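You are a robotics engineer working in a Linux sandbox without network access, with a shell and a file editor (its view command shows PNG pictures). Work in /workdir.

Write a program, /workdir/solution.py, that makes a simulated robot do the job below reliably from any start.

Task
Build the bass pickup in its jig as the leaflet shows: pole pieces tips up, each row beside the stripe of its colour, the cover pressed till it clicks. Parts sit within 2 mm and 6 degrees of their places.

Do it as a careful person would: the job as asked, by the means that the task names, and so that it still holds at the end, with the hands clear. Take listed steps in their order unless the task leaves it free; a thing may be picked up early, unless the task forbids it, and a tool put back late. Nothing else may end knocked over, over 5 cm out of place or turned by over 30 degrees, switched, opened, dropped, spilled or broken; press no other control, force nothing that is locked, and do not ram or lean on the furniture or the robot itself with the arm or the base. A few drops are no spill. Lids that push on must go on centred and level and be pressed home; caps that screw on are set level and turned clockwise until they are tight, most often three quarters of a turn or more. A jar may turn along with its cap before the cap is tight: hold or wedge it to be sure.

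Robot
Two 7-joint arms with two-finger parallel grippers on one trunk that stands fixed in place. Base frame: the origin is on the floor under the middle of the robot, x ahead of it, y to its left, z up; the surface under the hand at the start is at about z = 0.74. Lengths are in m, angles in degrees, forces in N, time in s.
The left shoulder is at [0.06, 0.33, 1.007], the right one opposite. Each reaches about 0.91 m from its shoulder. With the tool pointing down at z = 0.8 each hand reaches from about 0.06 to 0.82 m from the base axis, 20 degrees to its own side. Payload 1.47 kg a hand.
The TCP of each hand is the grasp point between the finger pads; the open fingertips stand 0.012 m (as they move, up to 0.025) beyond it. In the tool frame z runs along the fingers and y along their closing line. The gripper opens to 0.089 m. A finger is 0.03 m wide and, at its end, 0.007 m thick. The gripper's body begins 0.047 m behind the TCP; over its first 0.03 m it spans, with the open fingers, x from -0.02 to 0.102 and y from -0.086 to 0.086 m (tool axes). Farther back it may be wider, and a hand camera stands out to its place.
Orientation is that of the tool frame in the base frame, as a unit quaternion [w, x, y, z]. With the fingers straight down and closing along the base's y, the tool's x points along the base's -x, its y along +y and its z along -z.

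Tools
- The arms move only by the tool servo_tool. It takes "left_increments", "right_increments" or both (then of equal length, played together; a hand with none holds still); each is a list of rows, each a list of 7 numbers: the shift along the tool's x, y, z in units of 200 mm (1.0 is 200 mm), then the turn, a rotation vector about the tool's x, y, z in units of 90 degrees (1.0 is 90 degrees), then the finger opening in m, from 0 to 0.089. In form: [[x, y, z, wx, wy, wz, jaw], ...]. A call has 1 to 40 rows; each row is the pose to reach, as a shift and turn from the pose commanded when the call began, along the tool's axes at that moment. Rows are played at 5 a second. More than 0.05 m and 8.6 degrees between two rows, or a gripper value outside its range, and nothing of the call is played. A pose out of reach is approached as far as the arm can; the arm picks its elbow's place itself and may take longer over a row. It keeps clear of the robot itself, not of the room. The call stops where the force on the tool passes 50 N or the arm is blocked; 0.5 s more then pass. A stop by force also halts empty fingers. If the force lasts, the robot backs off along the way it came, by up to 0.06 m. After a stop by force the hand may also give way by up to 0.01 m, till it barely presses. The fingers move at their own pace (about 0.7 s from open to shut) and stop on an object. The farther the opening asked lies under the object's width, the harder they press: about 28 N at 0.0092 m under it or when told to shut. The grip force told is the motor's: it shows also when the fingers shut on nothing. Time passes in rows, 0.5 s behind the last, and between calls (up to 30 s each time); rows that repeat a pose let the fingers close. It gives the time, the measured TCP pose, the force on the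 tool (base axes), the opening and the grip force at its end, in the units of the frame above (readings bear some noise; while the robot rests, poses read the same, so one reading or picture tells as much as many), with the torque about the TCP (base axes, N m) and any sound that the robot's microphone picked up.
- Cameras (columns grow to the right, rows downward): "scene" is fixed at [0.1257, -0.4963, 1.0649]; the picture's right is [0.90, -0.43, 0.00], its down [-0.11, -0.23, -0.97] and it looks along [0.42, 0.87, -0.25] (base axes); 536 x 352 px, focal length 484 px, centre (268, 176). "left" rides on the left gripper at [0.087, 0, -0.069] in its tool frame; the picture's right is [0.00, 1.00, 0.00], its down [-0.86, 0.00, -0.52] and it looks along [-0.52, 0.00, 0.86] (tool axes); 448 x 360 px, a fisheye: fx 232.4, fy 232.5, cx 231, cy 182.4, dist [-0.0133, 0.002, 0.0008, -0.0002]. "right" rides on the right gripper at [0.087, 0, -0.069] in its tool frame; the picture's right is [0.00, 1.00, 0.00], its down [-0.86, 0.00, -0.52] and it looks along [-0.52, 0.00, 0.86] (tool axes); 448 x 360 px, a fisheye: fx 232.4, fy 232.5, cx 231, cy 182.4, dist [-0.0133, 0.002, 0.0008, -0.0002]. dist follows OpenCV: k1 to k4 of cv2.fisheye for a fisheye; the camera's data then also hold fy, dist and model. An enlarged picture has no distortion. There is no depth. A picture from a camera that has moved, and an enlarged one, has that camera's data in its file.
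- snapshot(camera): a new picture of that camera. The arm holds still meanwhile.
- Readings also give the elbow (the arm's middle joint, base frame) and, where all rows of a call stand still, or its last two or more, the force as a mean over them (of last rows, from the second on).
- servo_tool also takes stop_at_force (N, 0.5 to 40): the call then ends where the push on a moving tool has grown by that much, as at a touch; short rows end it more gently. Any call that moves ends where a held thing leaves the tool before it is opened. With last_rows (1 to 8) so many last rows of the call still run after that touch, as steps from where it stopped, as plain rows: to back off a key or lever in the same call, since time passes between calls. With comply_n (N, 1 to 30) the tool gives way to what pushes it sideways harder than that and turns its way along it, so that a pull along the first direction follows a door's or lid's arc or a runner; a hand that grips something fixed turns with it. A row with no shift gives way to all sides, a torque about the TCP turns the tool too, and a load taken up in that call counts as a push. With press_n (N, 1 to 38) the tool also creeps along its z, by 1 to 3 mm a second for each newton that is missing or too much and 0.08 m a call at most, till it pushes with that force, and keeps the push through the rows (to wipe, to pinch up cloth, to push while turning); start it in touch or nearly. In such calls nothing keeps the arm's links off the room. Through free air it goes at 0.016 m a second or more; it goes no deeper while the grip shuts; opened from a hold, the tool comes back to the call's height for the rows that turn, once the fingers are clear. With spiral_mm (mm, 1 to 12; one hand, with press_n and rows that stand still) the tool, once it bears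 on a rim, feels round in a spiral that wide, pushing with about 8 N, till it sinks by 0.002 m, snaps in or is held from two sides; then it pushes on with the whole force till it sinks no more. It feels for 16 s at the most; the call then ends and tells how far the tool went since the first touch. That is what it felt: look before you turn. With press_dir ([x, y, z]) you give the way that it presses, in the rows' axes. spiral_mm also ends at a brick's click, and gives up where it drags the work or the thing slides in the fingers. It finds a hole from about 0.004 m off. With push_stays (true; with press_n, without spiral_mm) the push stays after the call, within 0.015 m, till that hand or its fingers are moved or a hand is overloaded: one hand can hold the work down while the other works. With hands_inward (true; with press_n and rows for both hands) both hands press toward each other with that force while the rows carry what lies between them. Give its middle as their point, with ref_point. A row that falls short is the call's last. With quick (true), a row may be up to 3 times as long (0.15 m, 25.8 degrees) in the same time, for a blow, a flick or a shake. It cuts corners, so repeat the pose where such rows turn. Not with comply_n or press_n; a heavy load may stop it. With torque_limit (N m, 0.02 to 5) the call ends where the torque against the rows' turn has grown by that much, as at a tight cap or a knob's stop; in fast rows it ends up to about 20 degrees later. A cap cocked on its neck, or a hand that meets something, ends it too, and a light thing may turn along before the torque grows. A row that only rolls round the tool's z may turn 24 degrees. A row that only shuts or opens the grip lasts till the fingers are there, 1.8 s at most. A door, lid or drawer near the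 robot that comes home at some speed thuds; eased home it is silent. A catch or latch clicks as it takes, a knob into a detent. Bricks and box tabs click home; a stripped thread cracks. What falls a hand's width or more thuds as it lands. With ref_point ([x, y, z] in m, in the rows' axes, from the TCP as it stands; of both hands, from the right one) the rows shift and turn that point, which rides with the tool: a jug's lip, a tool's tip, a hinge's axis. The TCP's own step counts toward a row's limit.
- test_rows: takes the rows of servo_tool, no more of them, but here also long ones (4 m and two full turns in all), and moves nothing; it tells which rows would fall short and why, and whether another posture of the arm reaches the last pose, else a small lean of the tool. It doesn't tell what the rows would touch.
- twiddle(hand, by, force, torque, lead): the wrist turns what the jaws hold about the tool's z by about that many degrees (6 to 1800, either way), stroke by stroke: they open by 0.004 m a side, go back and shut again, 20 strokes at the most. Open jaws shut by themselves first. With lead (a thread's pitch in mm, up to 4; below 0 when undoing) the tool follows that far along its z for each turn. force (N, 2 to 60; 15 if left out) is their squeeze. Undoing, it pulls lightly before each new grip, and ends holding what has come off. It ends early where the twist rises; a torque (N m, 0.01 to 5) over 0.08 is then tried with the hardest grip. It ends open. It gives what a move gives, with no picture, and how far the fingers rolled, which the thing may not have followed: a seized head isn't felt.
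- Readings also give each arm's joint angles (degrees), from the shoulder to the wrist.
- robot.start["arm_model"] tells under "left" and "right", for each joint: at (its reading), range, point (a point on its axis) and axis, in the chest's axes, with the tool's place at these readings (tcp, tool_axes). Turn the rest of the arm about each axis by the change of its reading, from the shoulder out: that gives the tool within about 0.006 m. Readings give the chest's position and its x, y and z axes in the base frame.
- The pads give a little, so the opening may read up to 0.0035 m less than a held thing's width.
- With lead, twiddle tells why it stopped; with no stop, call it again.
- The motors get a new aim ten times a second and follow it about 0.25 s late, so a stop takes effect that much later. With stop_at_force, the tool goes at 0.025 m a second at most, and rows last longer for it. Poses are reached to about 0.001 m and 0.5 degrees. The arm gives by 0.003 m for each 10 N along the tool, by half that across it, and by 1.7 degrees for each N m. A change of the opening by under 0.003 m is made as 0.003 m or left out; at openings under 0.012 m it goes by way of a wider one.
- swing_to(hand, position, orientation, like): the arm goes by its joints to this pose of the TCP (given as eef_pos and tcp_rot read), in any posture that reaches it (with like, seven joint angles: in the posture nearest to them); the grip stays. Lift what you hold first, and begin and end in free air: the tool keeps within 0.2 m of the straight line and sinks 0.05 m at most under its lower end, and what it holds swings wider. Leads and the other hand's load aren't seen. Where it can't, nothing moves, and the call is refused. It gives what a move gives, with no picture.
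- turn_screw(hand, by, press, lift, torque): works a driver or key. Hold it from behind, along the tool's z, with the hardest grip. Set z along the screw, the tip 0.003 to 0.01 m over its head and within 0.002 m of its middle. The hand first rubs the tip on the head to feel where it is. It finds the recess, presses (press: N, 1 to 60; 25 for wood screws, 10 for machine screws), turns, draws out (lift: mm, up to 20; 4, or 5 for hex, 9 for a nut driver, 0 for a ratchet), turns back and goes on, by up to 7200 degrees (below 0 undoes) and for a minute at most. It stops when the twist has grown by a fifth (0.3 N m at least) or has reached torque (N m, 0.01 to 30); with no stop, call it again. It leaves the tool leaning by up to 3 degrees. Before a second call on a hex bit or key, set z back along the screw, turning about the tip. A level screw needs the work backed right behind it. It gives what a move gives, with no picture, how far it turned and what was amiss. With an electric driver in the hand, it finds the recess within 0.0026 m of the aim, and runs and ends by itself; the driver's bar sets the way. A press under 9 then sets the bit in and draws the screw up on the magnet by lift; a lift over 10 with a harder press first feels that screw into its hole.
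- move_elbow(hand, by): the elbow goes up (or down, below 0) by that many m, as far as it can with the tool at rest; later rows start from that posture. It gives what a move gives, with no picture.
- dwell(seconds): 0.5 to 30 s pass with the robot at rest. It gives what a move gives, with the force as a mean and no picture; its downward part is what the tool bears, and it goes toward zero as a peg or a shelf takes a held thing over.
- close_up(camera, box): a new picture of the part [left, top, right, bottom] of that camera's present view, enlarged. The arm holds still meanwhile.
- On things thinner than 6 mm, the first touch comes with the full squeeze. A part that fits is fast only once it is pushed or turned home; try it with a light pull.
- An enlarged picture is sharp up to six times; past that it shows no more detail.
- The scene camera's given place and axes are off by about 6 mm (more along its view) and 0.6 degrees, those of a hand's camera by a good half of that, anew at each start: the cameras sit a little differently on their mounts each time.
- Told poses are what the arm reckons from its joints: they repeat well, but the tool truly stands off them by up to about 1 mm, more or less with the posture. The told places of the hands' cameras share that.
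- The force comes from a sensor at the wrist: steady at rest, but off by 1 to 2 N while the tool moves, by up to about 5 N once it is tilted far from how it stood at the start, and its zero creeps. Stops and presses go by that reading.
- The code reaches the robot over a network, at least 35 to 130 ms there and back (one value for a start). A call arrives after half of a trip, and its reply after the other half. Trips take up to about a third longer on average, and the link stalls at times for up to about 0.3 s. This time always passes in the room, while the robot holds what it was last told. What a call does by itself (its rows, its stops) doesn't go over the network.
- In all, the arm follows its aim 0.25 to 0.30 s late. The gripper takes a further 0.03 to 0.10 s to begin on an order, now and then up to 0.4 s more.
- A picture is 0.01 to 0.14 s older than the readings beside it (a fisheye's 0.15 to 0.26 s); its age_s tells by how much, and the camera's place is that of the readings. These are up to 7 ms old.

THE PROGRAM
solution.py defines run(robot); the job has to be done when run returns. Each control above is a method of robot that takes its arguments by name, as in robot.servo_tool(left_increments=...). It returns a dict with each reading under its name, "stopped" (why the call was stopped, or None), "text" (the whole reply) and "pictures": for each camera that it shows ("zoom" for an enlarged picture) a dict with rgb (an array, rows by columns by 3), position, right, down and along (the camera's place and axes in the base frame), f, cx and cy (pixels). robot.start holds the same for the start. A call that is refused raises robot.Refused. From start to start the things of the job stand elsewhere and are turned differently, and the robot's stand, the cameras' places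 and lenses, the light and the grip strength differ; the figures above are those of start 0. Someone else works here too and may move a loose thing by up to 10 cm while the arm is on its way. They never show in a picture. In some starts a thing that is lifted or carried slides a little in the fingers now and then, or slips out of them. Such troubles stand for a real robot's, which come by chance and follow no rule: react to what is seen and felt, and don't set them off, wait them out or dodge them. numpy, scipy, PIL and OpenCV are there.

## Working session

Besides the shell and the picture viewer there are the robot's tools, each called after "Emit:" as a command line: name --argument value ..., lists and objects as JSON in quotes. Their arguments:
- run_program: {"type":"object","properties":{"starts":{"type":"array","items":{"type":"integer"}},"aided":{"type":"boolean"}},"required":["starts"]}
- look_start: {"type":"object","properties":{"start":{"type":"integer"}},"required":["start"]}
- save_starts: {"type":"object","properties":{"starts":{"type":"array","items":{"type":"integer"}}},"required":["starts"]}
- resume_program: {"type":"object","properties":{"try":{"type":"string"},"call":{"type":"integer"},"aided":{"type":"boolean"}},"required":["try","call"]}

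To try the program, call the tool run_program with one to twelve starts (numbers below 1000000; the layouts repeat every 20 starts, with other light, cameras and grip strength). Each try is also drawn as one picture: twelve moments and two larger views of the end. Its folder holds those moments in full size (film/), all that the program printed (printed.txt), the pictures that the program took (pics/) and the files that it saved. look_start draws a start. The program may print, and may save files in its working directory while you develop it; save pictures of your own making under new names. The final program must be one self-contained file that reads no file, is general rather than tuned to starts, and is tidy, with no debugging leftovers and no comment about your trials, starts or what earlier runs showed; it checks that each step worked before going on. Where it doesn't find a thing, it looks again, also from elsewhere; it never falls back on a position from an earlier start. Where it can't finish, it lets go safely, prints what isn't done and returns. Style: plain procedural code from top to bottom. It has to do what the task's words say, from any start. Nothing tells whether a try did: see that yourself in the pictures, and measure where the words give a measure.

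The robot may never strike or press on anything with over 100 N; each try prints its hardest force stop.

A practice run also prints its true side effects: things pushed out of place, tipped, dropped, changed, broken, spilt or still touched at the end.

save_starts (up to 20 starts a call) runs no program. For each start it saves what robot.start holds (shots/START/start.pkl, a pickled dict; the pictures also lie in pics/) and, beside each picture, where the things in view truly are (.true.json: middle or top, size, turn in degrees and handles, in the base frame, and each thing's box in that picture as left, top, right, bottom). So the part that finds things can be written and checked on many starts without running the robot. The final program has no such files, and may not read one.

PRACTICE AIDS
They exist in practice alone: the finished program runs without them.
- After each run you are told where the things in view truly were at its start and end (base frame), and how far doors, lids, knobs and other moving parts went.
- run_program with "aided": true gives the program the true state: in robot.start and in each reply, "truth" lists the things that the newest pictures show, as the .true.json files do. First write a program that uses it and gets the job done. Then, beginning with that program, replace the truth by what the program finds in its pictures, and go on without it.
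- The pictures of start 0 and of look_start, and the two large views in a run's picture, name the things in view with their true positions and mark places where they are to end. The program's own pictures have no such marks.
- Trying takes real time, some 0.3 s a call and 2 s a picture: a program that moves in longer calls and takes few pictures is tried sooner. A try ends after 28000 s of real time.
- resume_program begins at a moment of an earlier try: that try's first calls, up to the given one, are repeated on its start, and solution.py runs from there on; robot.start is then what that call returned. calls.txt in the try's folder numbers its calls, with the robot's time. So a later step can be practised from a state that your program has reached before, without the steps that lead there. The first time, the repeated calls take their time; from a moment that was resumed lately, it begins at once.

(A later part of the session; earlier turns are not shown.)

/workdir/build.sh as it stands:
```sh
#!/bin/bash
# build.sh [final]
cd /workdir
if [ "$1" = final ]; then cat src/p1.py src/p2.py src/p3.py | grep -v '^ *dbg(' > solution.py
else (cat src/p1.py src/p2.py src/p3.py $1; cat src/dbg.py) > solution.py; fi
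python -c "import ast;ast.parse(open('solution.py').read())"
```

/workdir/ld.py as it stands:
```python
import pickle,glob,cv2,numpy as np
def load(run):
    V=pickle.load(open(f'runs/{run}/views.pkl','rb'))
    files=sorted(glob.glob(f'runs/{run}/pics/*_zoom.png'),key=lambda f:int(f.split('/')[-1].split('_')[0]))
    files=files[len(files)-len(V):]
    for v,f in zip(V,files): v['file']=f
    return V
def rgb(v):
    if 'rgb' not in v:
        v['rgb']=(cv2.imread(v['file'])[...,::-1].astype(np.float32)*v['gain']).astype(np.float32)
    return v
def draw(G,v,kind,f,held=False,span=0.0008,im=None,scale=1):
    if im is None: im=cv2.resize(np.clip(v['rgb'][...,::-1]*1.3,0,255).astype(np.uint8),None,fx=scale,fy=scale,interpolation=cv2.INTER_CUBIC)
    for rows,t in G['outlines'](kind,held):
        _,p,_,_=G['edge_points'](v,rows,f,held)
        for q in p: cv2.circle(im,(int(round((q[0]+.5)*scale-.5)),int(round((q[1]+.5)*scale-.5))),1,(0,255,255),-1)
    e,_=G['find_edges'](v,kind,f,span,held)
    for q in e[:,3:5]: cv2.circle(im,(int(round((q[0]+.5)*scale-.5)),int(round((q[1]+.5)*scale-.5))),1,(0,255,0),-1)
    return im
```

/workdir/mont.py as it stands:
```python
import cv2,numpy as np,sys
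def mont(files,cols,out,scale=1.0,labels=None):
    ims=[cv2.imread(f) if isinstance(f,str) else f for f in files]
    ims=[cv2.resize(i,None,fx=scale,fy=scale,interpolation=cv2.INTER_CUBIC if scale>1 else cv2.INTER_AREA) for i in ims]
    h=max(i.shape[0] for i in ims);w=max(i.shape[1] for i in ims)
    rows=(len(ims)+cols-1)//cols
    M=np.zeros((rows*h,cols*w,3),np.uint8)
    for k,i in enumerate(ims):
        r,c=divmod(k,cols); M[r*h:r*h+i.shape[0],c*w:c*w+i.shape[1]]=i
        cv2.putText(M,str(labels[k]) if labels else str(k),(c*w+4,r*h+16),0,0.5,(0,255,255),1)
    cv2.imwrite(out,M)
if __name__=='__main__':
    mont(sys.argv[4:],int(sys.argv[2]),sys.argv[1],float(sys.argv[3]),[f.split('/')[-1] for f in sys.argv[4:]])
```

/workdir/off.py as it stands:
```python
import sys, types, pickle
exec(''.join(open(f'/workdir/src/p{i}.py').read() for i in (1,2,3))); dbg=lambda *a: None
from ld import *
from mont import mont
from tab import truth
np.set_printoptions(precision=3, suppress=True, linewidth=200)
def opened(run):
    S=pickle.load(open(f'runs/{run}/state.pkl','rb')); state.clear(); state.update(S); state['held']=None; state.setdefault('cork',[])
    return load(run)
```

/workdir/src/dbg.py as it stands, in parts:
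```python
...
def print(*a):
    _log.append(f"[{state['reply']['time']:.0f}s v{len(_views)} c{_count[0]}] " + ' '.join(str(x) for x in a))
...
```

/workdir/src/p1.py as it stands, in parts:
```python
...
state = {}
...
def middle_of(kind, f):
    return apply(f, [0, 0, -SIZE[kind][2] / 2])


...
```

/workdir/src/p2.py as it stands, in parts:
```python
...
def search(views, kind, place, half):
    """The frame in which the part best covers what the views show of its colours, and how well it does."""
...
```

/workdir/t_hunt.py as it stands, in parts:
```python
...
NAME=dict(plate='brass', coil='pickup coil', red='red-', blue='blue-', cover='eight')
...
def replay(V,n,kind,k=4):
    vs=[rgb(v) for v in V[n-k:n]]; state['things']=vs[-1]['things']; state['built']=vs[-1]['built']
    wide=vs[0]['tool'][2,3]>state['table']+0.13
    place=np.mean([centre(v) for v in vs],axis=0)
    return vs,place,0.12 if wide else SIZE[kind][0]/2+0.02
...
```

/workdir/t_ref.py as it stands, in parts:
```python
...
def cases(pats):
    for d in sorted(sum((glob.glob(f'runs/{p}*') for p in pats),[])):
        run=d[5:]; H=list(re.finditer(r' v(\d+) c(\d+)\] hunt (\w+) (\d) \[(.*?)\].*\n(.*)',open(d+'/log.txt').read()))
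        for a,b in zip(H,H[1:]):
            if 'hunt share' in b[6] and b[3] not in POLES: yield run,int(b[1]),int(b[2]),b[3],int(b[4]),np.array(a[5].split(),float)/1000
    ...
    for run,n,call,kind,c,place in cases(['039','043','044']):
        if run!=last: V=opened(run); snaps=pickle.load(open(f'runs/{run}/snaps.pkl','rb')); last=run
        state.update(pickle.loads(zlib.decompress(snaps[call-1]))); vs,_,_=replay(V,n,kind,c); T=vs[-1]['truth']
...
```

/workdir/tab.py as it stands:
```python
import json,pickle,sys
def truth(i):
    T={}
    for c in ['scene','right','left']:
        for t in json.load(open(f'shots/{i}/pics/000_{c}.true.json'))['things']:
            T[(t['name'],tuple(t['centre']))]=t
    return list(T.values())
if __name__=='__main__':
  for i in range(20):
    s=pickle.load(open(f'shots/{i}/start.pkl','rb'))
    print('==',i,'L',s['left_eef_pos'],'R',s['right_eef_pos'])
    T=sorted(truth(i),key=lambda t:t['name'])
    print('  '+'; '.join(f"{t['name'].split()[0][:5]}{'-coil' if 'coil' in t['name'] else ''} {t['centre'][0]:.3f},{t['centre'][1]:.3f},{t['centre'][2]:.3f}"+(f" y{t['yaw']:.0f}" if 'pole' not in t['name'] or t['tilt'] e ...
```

Emit:
run_program --starts '[2,5,8,11,14,17]' --aided true

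```text
start 2: the program ran to its end; ended at 1538 s after 1099 calls; force stops 1, the hardest at 50 N; side effects: none; picture: runs/045_start2/film.png
truly, at the start (base frame, m): brass base plate middle [0.582, 0.337, 0.757], turned -69.0 degrees; pickup coil middle [0.443, 0.299, 0.747], turned -20.0 degrees; pickup coil middle [0.345, 0.311, 0.747], turned -108.0 degrees; red-tipped pole piece middle [0.398, 0.136, 0.749], turned 124.0 degrees; blue-tipped pole piece middle [0.358, 0.182, 0.749], turned 115.0 degrees; blue-tipped pole piece middle [0.447, 0.106, 0.749], turned 30.0 degrees; red-tipped pole piece middle [0.43, -0.045, 0.754], turned -90.0 degrees; blue-tipped pole piece middle [0.419, 0.18, 0.749], turned -156.0 degrees; red-tipped pole piece middle [0.62, 0.135, 0.749], turned 1.0 degrees; red-tipped pole piece middle [0.555, 0.003, 0.749], turned -121.0 degrees; blue-tipped pole piece middle [0.563, -0.083, 0.749], turned 64.0 degrees; eight-hole pickup cover middle [0.62, 0.019, 0.748], turned -89.0 degrees; magnet block middle [0.448, 0.0, 0.745], turned -90.0 degrees; white power lead middle [0.416, -0.21, 0.742]; white power plug middle [0.527, -0.186, 0.745], turned 90.0 degrees; white power plug middle [0.527, -0.234, 0.745], turned 90.0 degrees
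truly, at the end (base frame, m): brass base plate middle [0.529, 0.17, 0.765], turned -90.0 degrees; pickup coil middle [0.54, 0.17, 0.77], turned -90.0 degrees; pickup coil middle [0.517, 0.17, 0.77], turned -90.0 degrees; red-tipped pole piece middle [0.517, 0.199, 0.772], turned 168.0 degrees; blue-tipped pole piece middle [0.541, 0.161, 0.772], turned 124.0 degrees; blue-tipped pole piece middle [0.541, 0.142, 0.772], turned -93.0 degrees; red-tipped pole piece middle [0.518, 0.179, 0.772], turned -11.0 degrees; blue-tipped pole piece middle [0.541, 0.18, 0.772], turned -144.0 degrees; red-tipped pole piece middle [0.518, 0.16, 0.772], turned 12.0 degrees; red-tipped pole piece middle [0.518, 0.141, 0.772], turned -20.0 degrees; blue-tipped pole piece middle [0.541, 0.199, 0.772], turned 104.0 degrees; eight-hole pickup cover middle [0.529, 0.17, 0.771], turned -90.0 degrees; small cork block middle [0.582, 0.337, 0.746], turned -69.0 degrees; yellow patch lead middle [0.406, -0.32, 0.743]; yellow patch plug middle [0.517, -0.344, 0.747], turned 90.0 degrees; yellow patch plug middle [0.517, -0.296, 0.747], turned 90.0 degrees

start 5: the program ran to its end; ended at 1635 s after 1158 calls; force stops 0; side effects: none; picture: runs/045_start5/film.png
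truly, at the start (base frame, m): brass base plate middle [0.664, 0.368, 0.757], turned -86.0 degrees; pickup coil middle [0.486, 0.42, 0.747], turned 136.0 degrees; pickup coil middle [0.478, 0.217, 0.747], turned -8.0 degrees; blue-tipped pole piece middle [0.437, 0.141, 0.749], turned 31.0 degrees; blue-tipped pole piece middle [0.45, -0.027, 0.749], turned -161.0 degrees; red-tipped pole piece middle [0.604, -0.121, 0.749], turned 18.0 degrees; red-tipped pole piece middle [0.632, -0.035, 0.749], turned 166.0 degrees; blue-tipped pole piece middle [0.589, -0.156, 0.749], turned -161.0 degrees; eight-hole pickup cover middle [0.698, -0.036, 0.748], turned 80.0 degrees; magnet block middle [0.548, 0.0, 0.745], turned -90.0 degrees; white power lead middle [0.516, -0.21, 0.742]; yellow patch lead middle [0.506, -0.32, 0.743]; white power plug middle [0.627, -0.186, 0.745], turned 90.0 degrees; white power plug middle [0.627, -0.234, 0.745], turned 90.0 degrees
truly, at the end (base frame, m): brass base plate middle [0.629, 0.17, 0.765], turned -90.0 degrees; pickup coil middle [0.64, 0.17, 0.77], turned -89.0 degrees; pickup coil middle [0.617, 0.17, 0.77], turned 90.0 degrees; red-tipped pole piece middle [0.618, 0.179, 0.772], turned -152.0 degrees; blue-tipped pole piece middle [0.64, 0.198, 0.772], turned 67.0 degrees; blue-tipped pole piece middle [0.641, 0.18, 0.772], turned -127.0 degrees; red-tipped pole piece middle [0.617, 0.141, 0.772], turned 27.0 degrees; blue-tipped pole piece middle [0.641, 0.161, 0.772], turned -58.0 degrees; red-tipped pole piece middle [0.617, 0.198, 0.772], turned -124.0 degrees; red-tipped pole piece middle [0.618, 0.16, 0.772], turned 169.0 degrees; blue-tipped pole piece middle [0.641, 0.142, 0.772], turned -125.0 degrees; eight-hole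 pickup cover middle [0.629, 0.17, 0.771], turned 91.0 degrees; small cork block middle [0.664, 0.368, 0.746], turned -86.0 degrees; yellow patch lead middle [0.506, -0.32, 0.743]; magnet block middle [0.548, 0.0, 0.745], turned -90.0 degrees; white power lead middle [0.516, -0.21, 0.742]

start 8: the program ran to its end; ended at 1333 s after 983 calls; force stops 0; side effects: none; picture: runs/045_start8/film.png
truly, at the start (base frame, m): brass base plate middle [0.605, 0.388, 0.757], turned -99.0 degrees; pickup coil middle [0.526, 0.382, 0.747], turned -89.0 degrees; pickup coil middle [0.444, 0.231, 0.747], turned 129.0 degrees; red-tipped pole piece middle [0.406, 0.111, 0.754], turned -81.0 degrees; blue-tipped pole piece middle [0.411, 0.081, 0.754], turned -81.0 degrees; blue-tipped pole piece middle [0.54, 0.034, 0.749], turned -7.0 degrees; red-tipped pole piece middle [0.475, -0.089, 0.749], turned -85.0 degrees; blue-tipped pole piece middle [0.68, 0.099, 0.749], turned -92.0 degrees; red-tipped pole piece middle [0.562, 0.007, 0.749], turned 140.0 degrees; red-tipped pole piece middle [0.61, -0.048, 0.749], turned 174.0 degrees; blue-tipped pole piece middle [0.559, -0.026, 0.749], turned 71.0 degrees; eight-hole pickup cover middle [0.664, -0.006, 0.748], turned 79.0 degrees; white power lead middle [0.466, -0.21, 0.742]; magnet block middle [0.431, 0.069, 0.745], turned -81.0 degrees; white power plug middle [0.577, -0.186, 0.745], turned 90.0 degrees; small cork block middle [0.605, 0.388, 0.746], turned -99.0 degrees
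truly, at the end (base frame, m): brass base plate middle [0.578, 0.17, 0.765], turned -90.0 degrees; pickup coil middle [0.59, 0.17, 0.77], turned -90.0 degrees; pickup coil middle [0.566, 0.17, 0.77], turned 89.0 degrees; red-tipped pole piece middle [0.566, 0.16, 0.772], turned -55.0 degrees; blue-tipped pole piece middle [0.514, 0.218, 0.749], turned 18.0 degrees; blue-tipped pole piece middle [0.59, 0.16, 0.772], turned 10.0 degrees; red-tipped pole piece middle [0.566, 0.141, 0.772], turned -17.0 degrees; blue-tipped pole piece middle [0.59, 0.199, 0.772], turned -80.0 degrees; red-tipped pole piece middle [0.566, 0.18, 0.772], turned 122.0 degrees; red-tipped pole piece middle [0.566, 0.198, 0.772], turned -169.0 degrees; blue-tipped pole piece middle [0.59, 0.18, 0.772], turned 6.0 degrees; eight-hole pickup cover middle [0.664, -0.006, 0.748], turned 79.0 degrees; magnet block middle [0.431, 0.069, 0.745], turned -81.0 degrees; small cork block middle [0.605, 0.388, 0.746], turned -99.0 degrees; yellow patch lead middle [0.457, -0.32, 0.743]; white power lead middle [0.466, -0.21, 0.742]

start 11: the program ran to its end; ended at 1029 s after 771 calls; force stops 0; side effects: pu red1 on the floor; picture: runs/045_start11/film.png
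truly, at the start (base frame, m): brass base plate middle [0.626, 0.339, 0.757], turned -52.0 degrees; pickup coil middle [0.484, 0.326, 0.747], turned -98.0 degrees; pickup coil middle [0.373, 0.366, 0.747], turned -48.0 degrees; red-tipped pole piece middle [0.327, 0.147, 0.749], turned 21.0 degrees; blue-tipped pole piece middle [0.454, 0.14, 0.749], turned 99.0 degrees; blue-tipped pole piece middle [0.326, 0.028, 0.749], turned -9.0 degrees; red-tipped pole piece middle [0.36, -0.09, 0.749], turned 52.0 degrees; blue-tipped pole piece middle [0.604, 0.107, 0.749], turned 136.0 degrees; red-tipped pole piece middle [0.375, 0.047, 0.749], turned -7.0 degrees; red-tipped pole piece middle [0.481, -0.044, 0.754], turned -70.0 degrees; blue-tipped pole piece middle [0.326, -0.044, 0.749], turned 161.0 degrees; eight-hole pickup cover middle [0.602, 0.011, 0.748], turned -68.0 degrees; magnet block middle [0.459, -0.036, 0.745], turned -70.0 degrees; white power plug middle [0.527, -0.186, 0.745], turned 90.0 degrees; white power lead middle [0.416, -0.21, 0.742]; white power plug middle [0.527, -0.234, 0.745], turned 90.0 degrees
truly, at the end (base frame, m): brass base plate middle [0.528, 0.171, 0.765], turned -90.0 degrees; pickup coil middle [0.541, 0.171, 0.77], turned 90.0 degrees; pickup coil middle [0.517, 0.171, 0.77], turned -90.0 degrees; red-tipped pole piece middle [-0.623, 0.182, 0.005], turned 100.0 degrees; blue-tipped pole piece middle [0.454, 0.14, 0.749], turned 99.0 degrees; blue-tipped pole piece middle [0.326, 0.028, 0.749], turned -9.0 degrees; red-tipped pole piece middle [0.517, 0.161, 0.772], turned 77.0 degrees; blue-tipped pole piece middle [0.604, 0.107, 0.749], turned 136.0 degrees; red-tipped pole piece middle [0.517, 0.18, 0.772],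 turned -57.0 degrees; red-tipped pole piece middle [0.517, 0.199, 0.772], turned -36.0 degrees; blue-tipped pole piece middle [0.326, -0.044, 0.749], turned 161.0 degrees; eight-hole pickup cover middle [0.602, 0.011, 0.748], turned -68.0 degrees; small cork block middle [0.626, 0.339, 0.746], turned -52.0 degrees; yellow patch lead middle [0.406, -0.32, 0.743]; yellow patch plug middle [0.517, -0.344, 0.747], turned 90.0 degrees; yellow patch plug middle [0.517, -0.296, 0.747], turned 90.0 degrees

start 14: the program ran to its end; ended at 1279 s after 957 calls; force stops 0; side effects: none; picture: runs/045_start14/film.png
truly, at the start (base frame, m): brass base plate middle [0.636, 0.434, 0.757], turned -90.0 degrees; pickup coil middle [0.639, 0.535, 0.747], turned 144.0 degrees; pickup coil middle [0.481, 0.356, 0.747], turned 79.0 degrees; red-tipped pole piece middle [0.508, 0.235, 0.749], turned 155.0 degrees; blue-tipped pole piece middle [0.407, 0.107, 0.749], turned -91.0 degrees; blue-tipped pole piece middle [0.56, 0.005, 0.749], turned 44.0 degrees; red-tipped pole piece middle [0.394, 0.158, 0.749], turned -32.0 degrees; blue-tipped pole piece middle [0.385, 0.275, 0.749], turned 174.0 degrees; red-tipped pole piece middle [0.599, 0.13, 0.749], turned -24.0 degrees; red-tipped pole piece middle [0.48, 0.086, 0.754], turned -170.0 degrees; blue-tipped pole piece middle [0.492, -0.042, 0.749], turned -50.0 degrees; eight-hole pickup cover middle [0.621, 0.052, 0.748], turned -84.0 degrees; white power lead middle [0.466, -0.11, 0.742]; magnet block middle [0.498, 0.1, 0.745], turned -90.0 degrees; white power plug middle [0.577, -0.086, 0.745], turned 90.0 degrees; yellow patch lead middle [0.456, -0.22, 0.743]
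truly, at the end (base frame, m): brass base plate middle [0.578, 0.27, 0.765], turned -90.0 degrees; pickup coil middle [0.59, 0.27, 0.77], turned -90.0 degrees; pickup coil middle [0.567, 0.27, 0.77], turned 90.0 degrees; red-tipped pole piece middle [0.567, 0.299, 0.772], turned 11.0 degrees; blue-tipped pole piece middle [0.59, 0.298, 0.772], turned -41.0 degrees; blue-tipped pole piece middle [0.59, 0.279, 0.772], turned 79.0 degrees; red-tipped pole piece middle [0.566, 0.242, 0.772], turned 14.0 degrees; blue-tipped pole piece middle [0.59, 0.26, 0.772], turned 63.0 degrees; red-tipped pole piece middle [0.567, 0.261, 0.772], turned -14.0 degrees; red-tipped pole piece middle [0.567, 0.28, 0.772], turned -101.0 degrees; blue-tipped pole piece middle [0.59, 0.241, 0.772], turned -14.0 degrees; eight-hole pickup cover middle [0.578, 0.27, 0.771], turned -90.0 degrees; magnet block middle [0.497, 0.1, 0.745], turned -90.0 degrees; small cork block middle [0.636, 0.434, 0.746], turned -90.0 degrees; yellow patch lead middle [0.456, -0.22, 0.743]; white power plug middle [0.577, -0.305, 0.745], turned 90.0 degrees

start 17: the program ran to its end; ended at 1359 s after 1029 calls; force stops 1, the hardest at 50 N; side effects: none; picture: runs/045_start17/film.png
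truly, at the start (base frame, m): brass base plate middle [0.504, 0.459, 0.757], turned -110.0 degrees; pickup coil middle [0.38, 0.353, 0.747], turned -48.0 degrees; pickup coil middle [0.373, 0.517, 0.747], turned -51.0 degrees; red-tipped pole piece middle [0.36, 0.261, 0.749], turned -109.0 degrees; blue-tipped pole piece middle [0.324, 0.218, 0.749], turned -62.0 degrees; blue-tipped pole piece middle [0.281, 0.121, 0.749], turned 31.0 degrees; red-tipped pole piece middle [0.308, 0.051, 0.749], turned 62.0 degrees; blue-tipped pole piece middle [0.374, 0.188, 0.749], turned -60.0 degrees; red-tipped pole piece middle [0.608, 0.131, 0.749], turned 156.0 degrees; red-tipped pole piece middle [0.373, 0.032, 0.749], turned 145.0 degrees; blue-tipped pole piece middle [0.422, -0.031, 0.749], turned -101.0 degrees; eight-hole pickup cover middle [0.525, 0.096, 0.748], turned -88.0 degrees; white power plug middle [0.477, -0.086, 0.745], turned 90.0 degrees; magnet block middle [0.398, 0.1, 0.745], turned -90.0 degrees; white power plug middle [0.477, -0.134, 0.745], turned 90.0 degrees; white power lead middle [0.366, -0.11, 0.742]
truly, at the end (base frame, m): brass base plate middle [0.479, 0.27, 0.765], turned -90.0 degrees; pickup coil middle [0.467, 0.27, 0.77], turned -90.0 degrees; pickup coil middle [0.491, 0.27, 0.77], turned -90.0 degrees; red-tipped pole piece middle [0.467, 0.298, 0.772], turned 101.0 degrees; blue-tipped pole piece middle [0.491, 0.26, 0.772], turned 56.0 degrees; blue-tipped pole piece middle [0.491, 0.279, 0.772], turned 58.0 degrees; red-tipped pole piece middle [0.467, 0.279, 0.772], turned -34.0 degrees; blue-tipped pole piece middle [0.491, 0.298, 0.772], turned -45.0 degrees; red-tipped pole piece middle [0.467, 0.26, 0.772],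 turned 149.0 degrees; red-tipped pole piece middle [0.467, 0.241, 0.772], turned 145.0 degrees; blue-tipped pole piece middle [0.49, 0.241, 0.772], turned 56.0 degrees; eight-hole pickup cover middle [0.479, 0.27, 0.771], turned -90.0 degrees; magnet block middle [0.398, 0.1, 0.745], turned -90.0 degrees; small cork block middle [0.504, 0.459, 0.746], turned -110.0 degrees; white power plug middle [0.477, -0.305, 0.745], turned 90.0 degrees; yellow patch lead middle [0.356, -0.22, 0.743]
```

```bash
cd /workdir && python dg.py 045_start8 170 | tail -32; echo; python dg.py 045_start11 170 | grep -n -A8 'DROP red' | tail -14; for s in 2 17; do echo "-- $s"; grep -n -B6 -A3 -E 'passed|over 50|force on the tool' runs/045_start$s/log.txt | cut -c1-260 | head -24; done
```

```text
  [536s v81 c407] DROP red take 0.65 [163.868 -16.6 37.8]
  [574s v89 c435] hunt fit [562.2 7.3 750. ] tilt 0 yaw 0 TRUE err [0.2 0.3 1. ] tilt 0 yaw 136.0
  [615s v93 c471] DROP red travel 0.89 [-1.7 -2.5 98.0]
  [627s v94 c477] inspect red [-1.121 -0.269 0. ] -0.0 coloured 0.0 share 0.48
  [660s v102 c502] hunt fit [584.2 151.9 787.3] tilt 0 yaw -0 TRUE err [ 0.2 -0.1 1.3] tilt 0 yaw 177.0
  [683s v104 c520] down red 1 touched True left 1.8 xy [0.223 0.010] F [0.4, -0.5, -0.1]
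  [705s v107 c542] DROP blue travel 0.38 [92.2 3.4 93.1]
  [714s v108 c548] inspect blue [-0. -0. 0.] 0.0 coloured 0.0 share 0.0
  [746s v116 c573] hunt fit [577.7 66. 746.3] tilt 90 yaw 112 TRUE err [ 0.7 -0. 1.3] tilt 90 yaw 21.0
  [767s v116 c585] set aside blue [0.484 0.172 0.740] [220. 0. 0.] False dz -0.560 [61.6, 23.5, -39.9, 131.1, 27.4, 33.6, 40.2]
  [807s v124 c613] hunt fit [484.6 171.9 746. ] tilt 90 yaw -141 TRUE err [0.6 0.9 1. ] tilt 90 yaw 129.0
  [832s v124 c625] set aside blue [0.5 0.284 0.740] [239. 70. 0.] True dz -1.112 [107.6, 79.8, -63.0, 136.0, 6.7, 28.4, 108.1]
  [884s v130 c668] DROP blue travel 0.56 [ 20.3 -58.3 97.6]
  [893s v131 c674] inspect blue [-0. 0. 0.] 0.0 coloured 0.0 share 0.0
  [926s v139 c699] hunt fit [500.2 106.2 746.1] tilt 90 yaw 81 TRUE err [0.2 0.2 1.1] tilt 90 yaw 171.0
  [951s v139 c711] set aside blue [0.436 0.236 0.740] [231. 70. 0.] True dz -0.708 [128.7, 82.9, -60.9, 144.1, 22.1, 31.0, 100.6]
  [1002s v145 c753] DROP blue travel 0.37 [-59.3 -81.8 93.834 ]
  [1013s v146 c759] inspect blue [0. 0. 0.] 0.0 coloured 0.0 share 0.0
  [1031s v150 c772] hunt blue 4 [614.8 131.1 750.4] tilt 60 yaw 1 TRUE err [ 24.8 -47.9 -21.6] tilt 0 yaw 6.0 merit 0.13
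  [1048s v154 c784] hunt blue 4 [616.1 123.6 750.2] tilt 43 yaw -0 TRUE err [ 26.1 -55.4 -21.8] tilt 0 yaw 6.0 merit 0.19
  [1112s v170 c840] hunt blue 4 [615.3 128.3 748.9] tilt 65 yaw -9 TRUE err [ 25.3 -31.7 -23.1] tilt 0 yaw 10.0 merit 0.13
  [1128s v174 c852] hunt blue 4 [616.1 134.4 750.2] tilt 43 yaw 1 TRUE err [ 26.1 -25.6 -21.8] tilt 0 yaw 10.0 merit 0.19
  [1148s v178 c864] hunt blue 4 [515.2 218.6 750.1] tilt 176 yaw 19 TRUE err [1.2 0.6 1.1] tilt 180 yaw 18.0 merit 0.17
  [1166s v182 c876] hunt blue 4 [514.7 218.8 749.8] tilt 179 yaw -92 TRUE err [0.7 0.8 0.8] tilt 180 yaw 18.0 merit 0.29
  [1185s v186 c888] hunt blue 4 [625.2 113.5 767.2] tilt 134 yaw 119 TRUE err [ 35.2 -46.5 -4.8] tilt 0 yaw 10.0 merit 0.01
  [1206s v190 c900] hunt blue 4 [ 357.2 -126. 758.1] tilt 134 yaw -159 TRUE err [-232.8 -286. -13.9] tilt 0 yaw 10.0 merit -0.0
  [1232s v194 c913] hunt blue 4 [491.7 261.1 756.5] tilt 115 yaw -137 TRUE err [-22.3 43.1 7.5] tilt 180 yaw 18.0 merit -0.01
  [1254s v198 c926] hunt blue 4 [357.7 271.5 750.7] tilt 125 yaw -137 TRUE err [-156.3 53.5 1.7] tilt 180 yaw 18.0 merit 0.01
  [1274s v202 c938] hunt blue 4 [ 490.9 -330.8 751.1] tilt 118 yaw -123 TRUE err [ -99.1 -490.8 -20.9] tilt 0 yaw 10.0 merit -0.0
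  [1293s v206 c950] hunt blue 4 [ 359.3 -330.5 757.5] tilt 116 yaw -162 TRUE err [-230.7 -490.5 -14.5] tilt 0 yaw 10.0 merit 0.0
  [1327s v222 c982] Not done: blue pole 4, cover; no blue part could be found and taken.
  [1333s v222 c983] real 1700 views 222

21:  [521s v77 c402] DROP red take 0.2 [ 117.8 -149.3 54.5]
22-  [561s v85 c430] hunt fit [362.7 49.6 745.7] tilt 90 yaw 164 TRUE err [-0.3 -0.4 0.7] tilt 90 yaw 74.0
23-  [581s v85 c442] set aside red [0.404 0.172 0.740] [215. 0. 0.] False dz -0.332 [91.4, 17.8, -62.3, 146.3, 33.2, 29.5, 36.1]
24-  [620s v93 c470] hunt fit [403.3 172.3 745.6] tilt 90 yaw -54 TRUE err [-0.7 0.3 0.6] tilt 90 yaw -145.0
25-  [644s v93 c482] set aside red [0.388 0.172 0.740] [274. 70. 0.] True dz -0.985 [97.7, 70.7, -56.0, 102.5, 7.1, 86.3, 127.1]
26:  [696s v99 c525] DROP red travel 0.13 [ -5.1 -160.4 91.8]
27-  [696s v99 c526] swing_to [0.410, 0.170, 0.858] stopped: dropped on purpose J [145.4, 12.2, -120.9, 143.2, 15.1, 44.2, -106.9] F [-0.1, 0.3, 0.3] ['heard: thud, thud, thud
28-  [700s v99 c526] LOST red 0.0 [0.410 0.170 0.858]
29-  [718s v103 c541] hunt red 4 [489.2 207.4 749.6] tilt 50 yaw -133 TRUE err [-27.8 8.4 -22.4] tilt 0 yaw -36.0 merit 0.16
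30-  [735s v107 c553] hunt red 4 [481.2 205.4 749.9] tilt 44 yaw 0 TRUE err [-35.8 6.4 -22.1] tilt 0 yaw -36.0 merit 0.2
31-  [798s v123 c609] hunt red 4 [490.6 204.5 750.6] tilt 42 yaw -172 TRUE err [-26.4 5.5 -21.4] tilt 0 yaw -36.0 merit 0.18
32-  [814s v127 c621] hunt red 4 [489.9 205.4 750. ] tilt 42 yaw -179 TRUE err [-27.1 6.4 -22. ] tilt 0 yaw -36.0 merit 0.2
33-  [831s v131 c633] hunt red 4 [491. 209.4 749.4] tilt 57 yaw -171 TRUE err [-26. 10.4 -22.6] tilt 0 yaw -36.0 merit 0.13
34-  [848s v135 c645] hunt red 4 [481.1 207.5 749.9] tilt 44 yaw -1 TRUE err [-35.9 8.5 -22.1] tilt 0 yaw -36.0 merit 0.19
-- 2
20-[26s v5 c18]     dwell [0.5687, 0.1683, 0.8622] stopped: None J [50.9, 23.0, -36.6, 110.2, 17.2, 52.3, -84.3] F [0.1, 0.1, -0.1] []
21-[27s v6 c19] route 1 [ 0.5282  0.1983  0.8124 90.      0.      0.    ] J [ 58.  22. -43. 123.  23.  42. -90.]
22-[27s v6 c20]     swing_to [0.5282, 0.1989, 0.8126] stopped: None J [54.6, 21.0, -40.0, 123.6, 20.4, 41.8, -89.0] F [0.0, 0.1, 0.0] []
23-[28s v6 c21]     dwell [0.5282, 0.1987, 0.8125] stopped: None J [54.6, 21.1, -40.0, 123.5, 20.3, 41.9, -88.9] F [0.1, 0.0, -0.1] []
24-[30s v7 c23]     servo_tool [0.5282, 0.1986, 0.8125] stopped: None J [54.6, 21.1, -40.0, 123.5, 20.3, 41.9, -88.9] F [0.1, 0.0, -0.3] []
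25-[32s v7 c24]     swing_to [0.5275, 0.1709, 0.8029] stopped: None J [55.4, 23.4, -37.7, 121.9, 21.6, 41.3, -86.5] F [0.4, 0.1, -0.2] []
26:[33s v7 c25]     servo_tool [0.528, 0.1704, 0.784] stopped: stopped in row 7 (left hand): the force on the tool changed by as much as was asked; the commanded pose now lies on the row's line, as far along as the tool got J [53.6, 25.8, -35.5, 121.9, 23.6, 3
27-[34s v7 c26]     servo_tool [0.5282, 0.1701, 0.8034] stopped: None J [54.7, 23.1, -36.9, 121.8, 21.1, 41.2, -86.2] F [0.1, 0.0, -0.2] []
28-[35s v7 c26] calib z 753.8422423917083 felt 752.73309019301
29-[35s v7 c26] jig [527.8346 170.0764 752.7332] -89.98 corr [-0.348   1.0408  3.5148] [ 0.0805 -0.0404  0.1234] med 0.026 6
--
118-[126s v26 c95] route 1 [ 0.5278  0.1701  0.822  90.0231 -0.      0.    ] J [ 60.  22. -43. 121.  22.  44. -87.]
119-[126s v26 c96]     swing_to [0.5283, 0.1699, 0.8215] stopped: None J [58.9, 21.8, -41.6, 121.4, 20.9, 43.8, -85.8] F [0.0, 0.1, -1.0] []
120-[128s v26 c97]     swing_to [0.5275, 0.1703, 0.7938] stopped: None J [53.8, 24.1, -35.7, 122.2, 21.9, 39.7, -86.4] F [-0.2, 0.3, -1.0] []
121-[129s v26 c98]     dwell [0.5275, 0.17, 0.7942] stopped: None J [53.9, 24.1, -35.8, 122.2, 21.9, 39.8, -86.4] F [-0.2, 0.1, -0.8] []
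122-[130s v27 c99] held plate 0.003 change [ 0.9447 -0.2948 -2.995 ] [-0.5398 -2.7024 -0.2243] share 0.97
123-[130s v27 c100]     servo_tool [0.5275, 0.1702, 0.7868] stopped: None J [51.2, 24.2, -33.6, 122.9, 25.6, 38.3, -90.0] F [0.0, 0.0, -0.9] []
124:[131s v27 c101]     servo_tool [0.528, 0.17, 0.7833] stopped: stopped in row 3 (left hand): the force on the tool changed by as much as was asked; the commanded pose now lies on the row's line, as far along as the tool got J [50.8, 24.8, -33.1, 122.8, 26.0
125-[133s v27 c101] down plate 0 touched True left 0.26 xy [ 0.5507 -0.0883] F [-0.4, 0.4, -0.1]
126-[133s v27 c102]     servo_tool [0.528, 0.17, 0.7833] stopped: None J [50.8, 24.8, -33.1, 122.8, 25.9, 38.0, -90.4] F [-0.1, 0.2, -0.1] []
127-[134s v27 c103]     servo_tool [0.527, 0.1703, 0.8082] stopped: None J [52.3, 21.2, -35.0, 122.8, 22.4, 40.7, -87.8] F [-0.1, 0.4, -0.4] []
128-[135s v27 c104]     servo_tool [0.5278, 0.1703, 0.8084] stopped: None J [52.1, 21.3, -34.9, 122.6, 22.4, 40.8, -87.8] F [-0.2, 0.2, -0.2] []
129-[136s v27 c105]     servo_tool [0.5282, 0.17, 0.7974] stopped: None J [53.1, 23.5, -35.1, 122.0, 20.8, 40.2, -85.6] F [-0.1, 0.3, -0.3] []
130:[137s v27 c106]     servo_tool [0.529, 0.1706, 0.787] stopped: stopped in row 4 (left hand): the force on the tool changed by as much as was asked; the commanded pose now lies on the row's line, as far along as the tool got J [52.1, 24.9, -33.9, 122.0, 21.
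-- 17
20-[28s v5 c18]     dwell [0.5186, 0.2752, 0.8619] stopped: None J [70.7, 15.8, -65.8, 126.9, 19.4, 48.1, -97.5] F [0.1, -0.2, 0.1] []
21-[30s v6 c19] route 1 [ 0.4784  0.3051  0.8124 90.      0.      0.    ] J [  72.   16.  -68.  138.   25.   39. -105.]
22-[30s v6 c20]     swing_to [0.4777, 0.3051, 0.8124] stopped: None J [68.9, 13.6, -64.7, 138.3, 20.5, 37.5, -101.8] F [0.1, -0.4, -0.1] []
23-[31s v6 c21]     dwell [0.4782, 0.3051, 0.8122] stopped: None J [68.8, 13.8, -64.6, 138.2, 20.6, 37.5, -101.8] F [0.1, -0.3, 0.0] []
24-[32s v7 c23]     servo_tool [0.4782, 0.3051, 0.8122] stopped: None J [68.8, 13.8, -64.6, 138.2, 20.6, 37.5, -101.8] F [0.1, -0.3, 0.0] []
25-[34s v7 c24]     swing_to [0.4787, 0.2697, 0.8008] stopped: None J [67.3, 15.6, -58.1, 137.6, 22.5, 36.1, -98.2] F [0.3, -0.4, 0.0] []
26:[35s v7 c25]     servo_tool [0.4786, 0.2703, 0.7845] stopped: stopped in row 6 (left hand): the force on the tool changed by as much as was asked; the commanded pose now lies on the row's line, as far along as the tool got J [63.8, 18.3, -53.9, 137.7, 26.8,
27-[37s v7 c26]     servo_tool [0.478, 0.2698, 0.8005] stopped: None J [66.7, 15.1, -57.4, 137.8, 22.0, 35.8, -98.0] F [0.2, -0.3, -0.3] []
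28-[37s v7 c26] calib z 751.6092432635643 felt 753.2330901930098
29-[37s v7 c26] jig [478.1367 269.9212 753.2329] -90.06 corr [ 1.2908 -3.1549 -1.0239] [ 0.1838 -0.194   0.0917] med 0.025 6
--
115-[121s v25 c91]     servo_tool [0.4995, 0.4019, 0.7971] stopped: None J [37.6, 17.6, -46.4, 133.0, 21.3, 36.6, -132.0] F [0.5, -0.1, 0.0] []
116-[122s v25 c92]     swing_to [0.5103, 0.4351, 0.8355] stopped: None J [39.7, 16.4, -53.8, 128.0, 19.2, 43.8, -134.3] F [0.3, -0.2, -0.5] []
117-[122s v25 c92] route 1 [  0.5954   0.2706   0.8256 103.3913   0.       0.    ] J [ 37.  27. -34. 110.  20.  48. -84.]
118-[122s v25 c93]     swing_to [0.5958, 0.2708, 0.8252] stopped: None J [35.5, 27.0, -32.0, 110.4, 18.9, 47.8, -83.3] F [0.2, 0.1, -0.4] []
119-[124s v25 c94]     servo_tool [0.5954, 0.2707, 0.8261] stopped: None J [28.6, 24.1, -27.2, 113.6, 29.6, 45.3, -94.2] F [0.1, 0.0, -0.1] []
120-[126s v25 c95]     swing_to [0.5953, 0.271, 0.7803] stopped: None J [28.7, 30.2, -27.0, 113.4, 36.3, 41.8, -99.5] F [-0.3, -0.3, -0.1] []
121:[127s v25 c96]     servo_tool [0.5952, 0.271, 0.7655] stopped: stopped in row 6 (left hand): the force on the tool changed by as much as was asked; the commanded pose now lies on the row's line, as far along as the tool got J [27.8, 31.9, -25.6, 113.5, 37.
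122-[129s v25 c96] set aside plate [0.596  0.268  0.7408] [103.  10.   0.] True dz -0.1523647571983755 [27.8, 31.9, -25.6, 113.5, 37.6, 40.0, -100.6]
123-[129s v25 c97]     servo_tool [0.5952, 0.271, 0.7655] stopped: None J [27.8, 31.9, -25.6, 113.5, 37.7, 40.0, -100.6] F [0.1, -0.1, 0.5] []
124-[130s v25 c98]     servo_tool [0.5951, 0.2708, 0.7904] stopped: None J [28.7, 28.8, -27.1, 113.7, 34.8, 42.4, -98.3] F [0.1, -0.2, 0.3] []
--
141-[145s v27 c111] route 1 [ 0.4781  0.2699  0.8228 89.9404  0.001   0.    ] J [ 80.  16. -72. 137.  24.  40. -99.]
142-[145s v27 c112]     swing_to [0.4776, 0.2699, 0.8233] stopped: None J [77.5, 13.2, -69.0, 137.4, 19.6, 39.3, -96.4] F [0.3, 0.0, -0.3] []
```

```bash
cd /workdir && for s in 2 17; do echo "-- $s"; grep -n 'stopped: ' runs/045_start$s/log.txt | grep -v -E 'stopped: None|changed by as much|on purpose|left the tool' | cut -c1-330; done
```

```text
-- 2
1015:[1092s v157 c792]     servo_tool [0.4365, 0.1719, 0.7649] stopped: stopped in row 7 (left hand): the force on the tool passed its limit at 50 N (the readings are from after the stop); the commanded pose is now the measured one J [77.1, 19.5, -51.2, 140.5, 30.3, 30.5, -92.2] F [-0.7, 0.6, -0.6] []
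-- 17
1044:[1069s v151 c812]     servo_tool [0.3926, 0.23, 0.7656] stopped: stopped in row 12 (left hand): the force on the tool passed its limit at 50 N (the readings are from after the stop); the commanded pose is now the measured one J [92.7, 10.3, -71.7, 153.5, 23.8, 24.9, -45.2] F [-0.6, 0.7, 0.9] []
```

```bash
cd /workdir && sed -n 1003,1022p runs/045_start2/log.txt | cut -c1-250; echo; sed -n 1032,1050p runs/045_start17/log.txt | cut -c1-250
```

```text
[1075s v157 c782]     swing_to [0.4182, 0.1801, 0.8311] stopped: None J [119.2, 16.8, -95.6, 143.3, 25.8, 41.4, 1.9] F [-0.6, 0.9, -0.9] []
[1078s v157 c783]     swing_to [0.4543, 0.1791, 0.8144] stopped: None J [87.2, 14.7, -65.5, 137.5, 21.6, 38.3, 3.5] F [-0.4, 0.9, -0.9] []
[1080s v157 c784]     servo_tool [0.4542, 0.1796, 0.8079] stopped: None J [85.6, 15.9, -63.7, 137.6, 23.5, 37.5, 2.2] F [-0.6, 0.8, -0.8] []
[1080s v157 c785]     servo_tool [0.4536, 0.1787, 0.7652] stopped: stopped in row 12 (left hand): the force on the tool changed by as much as was asked; the commanded pose now lies on the row's line, as far along as the tool got J [76.0, 22.9, -52.2,
[1083s v157 c786]     servo_tool [0.4536, 0.1787, 0.7651] stopped: None J [76.0, 22.9, -52.2, 137.4, 34.2, 32.8, -5.3] F [-0.6, 0.9, -1.1] []
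[1085s v157 c786] gripped 0.0092 28.1 dz -1.7729027796843377
[1085s v157 c787]     servo_tool [0.4528, 0.1785, 0.8162] stopped: None J [86.7, 13.2, -65.0, 137.8, 19.4, 38.0, 5.2] F [-0.4, 0.9, -1.2] []
[1086s v157 c788]     swing_to [0.4185, 0.1811, 0.8312] stopped: None J [119.6, 16.4, -96.1, 143.4, 25.2, 41.2, 2.2] F [-0.5, 0.8, -1.1] []
[1087s v157 c788] route 1 [ 0.4357  0.172   0.8252 87.1888  0.      0.    ] J [105.  15. -81. 140.  24.  40. -88.]
[1087s v157 c789]     swing_to [0.4362, 0.1718, 0.8257] stopped: None J [104.0, 13.4, -80.5, 140.0, 20.8, 39.5, -85.1] F [-0.6, 0.9, -1.1] []
[1090s v157 c790]     servo_tool [0.4361, 0.1719, 0.8256] stopped: None J [104.0, 13.4, -80.5, 140.1, 20.8, 39.5, -85.0] F [-0.6, 1.0, -1.0] []
[1091s v157 c791]     swing_to [0.4357, 0.1715, 0.7805] stopped: None J [81.1, 16.5, -55.8, 141.0, 25.8, 32.2, -88.9] F [-0.6, 0.9, -1.1] []
[1092s v157 c792]     servo_tool [0.4365, 0.1719, 0.7649] stopped: stopped in row 7 (left hand): the force on the tool passed its limit at 50 N (the readings are from after the stop); the commanded pose is now the measured one J [77.1, 19.5, -51.2, 1
[1094s v157 c792] set aside blue [0.436  0.172  0.7403] [87.  0.  0.] False dz -0.2607976045003735 [77.1, 19.5, -51.2, 140.5, 30.3, 30.5, -92.2]
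[1094s v157 c793]     servo_tool [0.4365, 0.172, 0.7652] stopped: None J [77.1, 19.4, -51.2, 140.5, 30.3, 30.6, -92.2] F [-0.9, 0.9, -0.1] []
[1095s v157 c794]     servo_tool [0.4363, 0.1715, 0.7897] stopped: None J [82.2, 14.5, -57.5, 140.9, 22.4, 33.1, -86.5] F [-0.7, 0.7, -1.0] []
[1096s v157 c795]     servo_tool [0.4362, 0.1712, 0.8253] stopped: None J [89.4, 5.4, -66.2, 140.5, 7.8, 37.5, -75.9] F [-0.5, 0.9, -1.1] []
[1098s v157 c796]     servo_tool [0.4362, 0.1712, 0.8253] stopped: None J [89.4, 5.4, -66.2, 140.5, 7.9, 37.5, -75.9] F [-0.5, 1.0, -1.1] []
[1099s v157 c796] route 1 [ 0.373   0.202   0.8903 90.      0.      0.    ] J [ 163.   25. -142.  149.   19.   52.  -83.]
[1099s v157 c797]     swing_to [0.3732, 0.2024, 0.8908] stopped: None J [158.2, 26.5, -136.9, 149.2, 22.5, 53.1, -85.6] F [-0.5, 0.9, -1.0] []

[1059s v150 c804] route 1 [ 0.3488  0.2648  0.8308 90.      0.      0.    ] J [ 158.   25. -142.  161.   23.   41.  -94.]
[1059s v150 c805]     swing_to [0.3486, 0.2647, 0.831] stopped: None J [153.6, 26.1, -137.0, 161.1, 26.8, 41.9, -96.9] F [-0.4, 0.5, 0.9] []
[1061s v150 c806]     dwell [0.3484, 0.2645, 0.8309] stopped: None J [153.6, 26.2, -136.8, 161.1, 26.8, 41.8, -96.9] F [-0.8, 0.7, 0.9] []
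[1062s v151 c807] hunt blue 4 [386.8 235.2 745.8] tilt 89 yaw -45 TRUE err [-0.2  0.2  0.8] tilt 90 yaw -136.0 merit 0.92
[1062s v151 c807] hunt fit [386.8 235.2 745.8] tilt 90 yaw -45 TRUE err [-0.2  0.2  0.8] tilt 90 yaw -136.0
[1062s v151 c807] way stance [  0.3925   0.2295   0.7668 135.1996   0.       0.    ] least 0.0095 width 0.0095 opening 0.0175 square 0.0 cost 0.0006 sink 0.003 gap 0.0126 merit 0.0044
[1062s v151 c808]     servo_tool [0.3484, 0.2645, 0.8309] stopped: None J [153.6, 26.2, -136.8, 161.1, 26.9, 41.8, -96.9] F [-0.7, 0.8, 0.9] []
[1065s v151 c808] route 1 [  0.3619   0.2598   0.8308 135.1996   0.       0.    ] J [ 153.   22. -137.  159.   24.   40.  -49.]
[1065s v151 c809]     swing_to [0.3625, 0.2599, 0.8311] stopped: None J [148.2, 23.9, -131.7, 158.3, 27.0, 41.6, -51.9] F [-1.0, 0.7, 0.8] []
[1067s v151 c809]    off plan [ 153.   22. -137.  159.   24.   40.  -49.] [-5.  2.  5. -0.  3.  1. -3.]
[1067s v151 c810]     swing_to [0.3924, 0.2293, 0.8136] stopped: None J [129.0, 17.8, -109.0, 152.1, 28.5, 37.4, -48.8] F [-0.7, 0.7, 0.9] []
[1068s v151 c811]     servo_tool [0.3925, 0.2293, 0.8077] stopped: None J [127.3, 16.4, -107.1, 152.4, 27.6, 35.7, -48.1] F [-0.9, 0.5, 1.0] []
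[1069s v151 c812]     servo_tool [0.3926, 0.23, 0.7656] stopped: stopped in row 12 (left hand): the force on the tool passed its limit at 50 N (the readings are from after the stop); the commanded pose is now the measured one J [92.7, 10.3, -71.7, 15
[1072s v151 c813]     servo_tool [0.3924, 0.23, 0.7655] stopped: None J [92.7, 10.3, -71.8, 153.6, 23.8, 24.9, -45.2] F [-0.8, 0.5, 0.9] []
[1073s v151 c813] gripped 0.0092 27.9 dz -1.345529431806547
[1073s v151 c814]     servo_tool [0.3923, 0.2306, 0.8165] stopped: None J [131.1, 17.8, -111.3, 152.2, 27.8, 37.7, -48.4] F [-0.8, 0.7, 0.7] []
[1074s v151 c815]     swing_to [0.3617, 0.2602, 0.8311] stopped: None J [148.4, 24.0, -132.0, 158.4, 27.2, 41.7, -51.8] F [-0.7, 0.6, 0.7] []
[1075s v151 c815] route 1 [  0.4021   0.4282   0.8257 263.3199   0.       0.    ] J [ 100.   16. -113.  150.   24.   39.   49.]
[1075s v151 c816]     swing_to [0.4018, 0.4281, 0.8258] stopped: None J [99.3, 16.5, -113.3, 150.2, 24.5, 39.2, 48.9] F [-0.8, 0.5, 0.7] []
```

```bash
cd /workdir && cat t_hunt.py && grep -n "feel_down\|on_jig" src/p*.py
```

```text
exec(open('off.py').read())
import time
NAME=dict(plate='brass', coil='pickup coil', red='red-', blue='blue-', cover='eight')
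def wire(v,kind,f,col=(0,255,255),im=None):
    if im is None: im=np.clip(v['rgb'][...,::-1]*1.2,0,255).astype(np.uint8).copy()
    a,b,h=SIZE[kind][0]/2,SIZE[kind][1]/2,SIZE[kind][2]
    for z in (0,-h)+((-CAP,) if kind in POLES else ()):
        p=project(v,apply(f,ring(a,b,b if kind=='coil' else 0.00475,0.0006,top=z)[:,:3]))
        for q in p: cv2.circle(im,(int(round(q[0])),int(round(q[1]))),0,col if z>-h else (255,0,255),-1)
    return im
def desc(kind,f,T=None):
    c=middle_of(kind,f); a=f[:3,2] if kind in POLES else f[:3,0]
    s=f"{(c*1000).round(1)} tilt {np.degrees(np.arccos(f[2,2])):.0f} yaw {np.degrees(np.arctan2(a[1],a[0])):.0f}"
    T=[t for t in T or [] if t['name'].startswith(NAME[kind])]
    if T:
        t=min(T,key=lambda t:np.linalg.norm(np.array(t['centre'])-c)); s+=f" err {((c-t['centre'])*1000).round(1)} true tilt {t['tilt']} yaw {t['yaw']}"
    return s
def hunts(run):
    """(last view number, kind, count) of each hunt phase in the log"""
    import re
    return [(int(m[1]),m[2],int(m[3])) for m in re.finditer(r' v(\d+) c\d+\] hunt (\w+) (\d) ',open(f'runs/{run}/log.txt').read())]
def centre(v):
    e=v['camera'][:3,3]; h,w=v['rgb'].shape[:2]; d=v['camera'][:3,:3]@[(w/2-v['cx'])/v['f'],(h/2-v['cy'])/v['f'],1]
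    return e+d*(state['table']+0.01-e[2])/d[2]
def replay(V,n,kind,k=4):
    vs=[rgb(v) for v in V[n-k:n]]; state['things']=vs[-1]['things']; state['built']=vs[-1]['built']
    wide=vs[0]['tool'][2,3]>state['table']+0.13
    place=np.mean([centre(v) for v in vs],axis=0)
    return vs,place,0.12 if wide else SIZE[kind][0]/2+0.02
def show(vs,kind,f):
    ims=[wire(v,kind,f) for v in vs]
    for v in vs:
        L=evidence(v,kind); ims.append(np.clip(np.dstack([L[1]*150+90,L[1]*150+90,L[0]*70+90]),0,255).astype(np.uint8))
    return ims
if __name__=='__main__':
    V=opened(sys.argv[1]); H={n:(k,c) for n,k,c in hunts(sys.argv[1])}; ims=[]
    for n in map(int,sys.argv[2:]):
        kind,c=H[n]; vs,place,half=replay(V,n,kind,c); f,m=search(vs,kind,place,half); print(n,desc(kind,f,vs[-1]['truth']),round(m,2)); ims+=show(vs,kind,f)
    mont(ims,8 if len(ims)>8 else 4,'tmp/m.png',0.55 if len(ims)>8 else 0.9)
src/p1.py:325:def feel_down(z, force=4.0):
src/p1.py:449:    feel_down(level - give - force * 0.0005, force)
src/p2.py:59:def on_jig(points, margin=0.0):
src/p2.py:66:    return before & (~state["map"]["beyond"][map_cells(points)] | on_jig(points, 0.04))
src/p2.py:82:            if length > 0.018 or width < 0.004 or on_jig(cap) or not seen[tidied(patch, cv2.MORPH_DILATE, 5)].all():
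src/p2.py:103:                    or on_jig([*centre, z]):
src/p3.py:157:        feel_down(stance[2] - way["sink"], 3)
src/p3.py:207:            feel_down(stance[2] - 0.006, 3)
src/p3.py:243:            if travel(raised(stance, 0.07)) and shift(raised(stance, 0.02)) and feel_down(stance[2] - 0.012, 3):
src/p3.py:358:        feel_down(aim(-0.002)[2])
src/p3.py:403:    return seat if on_jig(state["leads"][-1]) and inspect(kind, seat) is not None else None
```

```bash
cd /workdir && nproc && cat off.py | head -30 && cat > t_all.py <<'E'
exec(open('t_hunt.py').read().split("if __name__")[0])
import zlib,re,glob,multiprocessing as mp
def job(run):
    V=opened(run); snaps=pickle.load(open(f'runs/{run}/snaps.pkl','rb')); out=[]
    for m in re.finditer(r' v(\d+) c(\d+)\] hunt (\w+) (\d) ',open(f'runs/{run}/log.txt').read()):
        n,call,kind,c=int(m[1]),int(m[2]),m[3],int(m[4])
        if c<2: continue
        state.update(pickle.loads(zlib.decompress(snaps[max(k for k in snaps if k!='lens' and k<call)])))
        vs,place,half=replay(V,n,kind,c); f,merit=search(vs,kind,place,half)
        T=[t for t in vs[-1]['truth'] or [] if t['name'].startswith(NAME[kind])]; mid=middle_of(kind,f)
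        t=min(T,key=lambda t:np.linalg.norm(np.array(t['centre'])-mid)) if T else None
        out.append((run,n,kind,half>0.1,round(merit,2),round(1000*np.linalg.norm(mid-t['centre']),1) if t else 999,t and t['tilt']))
        for v in vs: del v['rgb']
    return out
if __name__=='__main__':
    with mp.Pool(6) as p: R=sum(p.map(job,[d[5:] for pat in sys.argv[2:] for d in sorted(glob.glob(f'runs/{pat}*'))],1),[])
    pickle.dump(R,open(f'tmp/{sys.argv[1]}.pkl','wb')); print(len(R))
E
export OMP_NUM_THREADS=1 OPENBLAS_NUM_THREADS=1; ./build.sh; time python t_all.py old 045
```

```text
2
import sys, types, pickle
exec(''.join(open(f'/workdir/src/p{i}.py').read() for i in (1,2,3))); dbg=lambda *a: None
from ld import *
from mont import mont
from tab import truth
np.set_printoptions(precision=3, suppress=True, linewidth=200)
def opened(run):
    S=pickle.load(open(f'runs/{run}/state.pkl','rb')); state.clear(); state.update(S); state['held']=None; state.setdefault('cork',[])
    return load(run)
166
real	2m59.396s
user	5m40.303s
sys	0m9.936s
```

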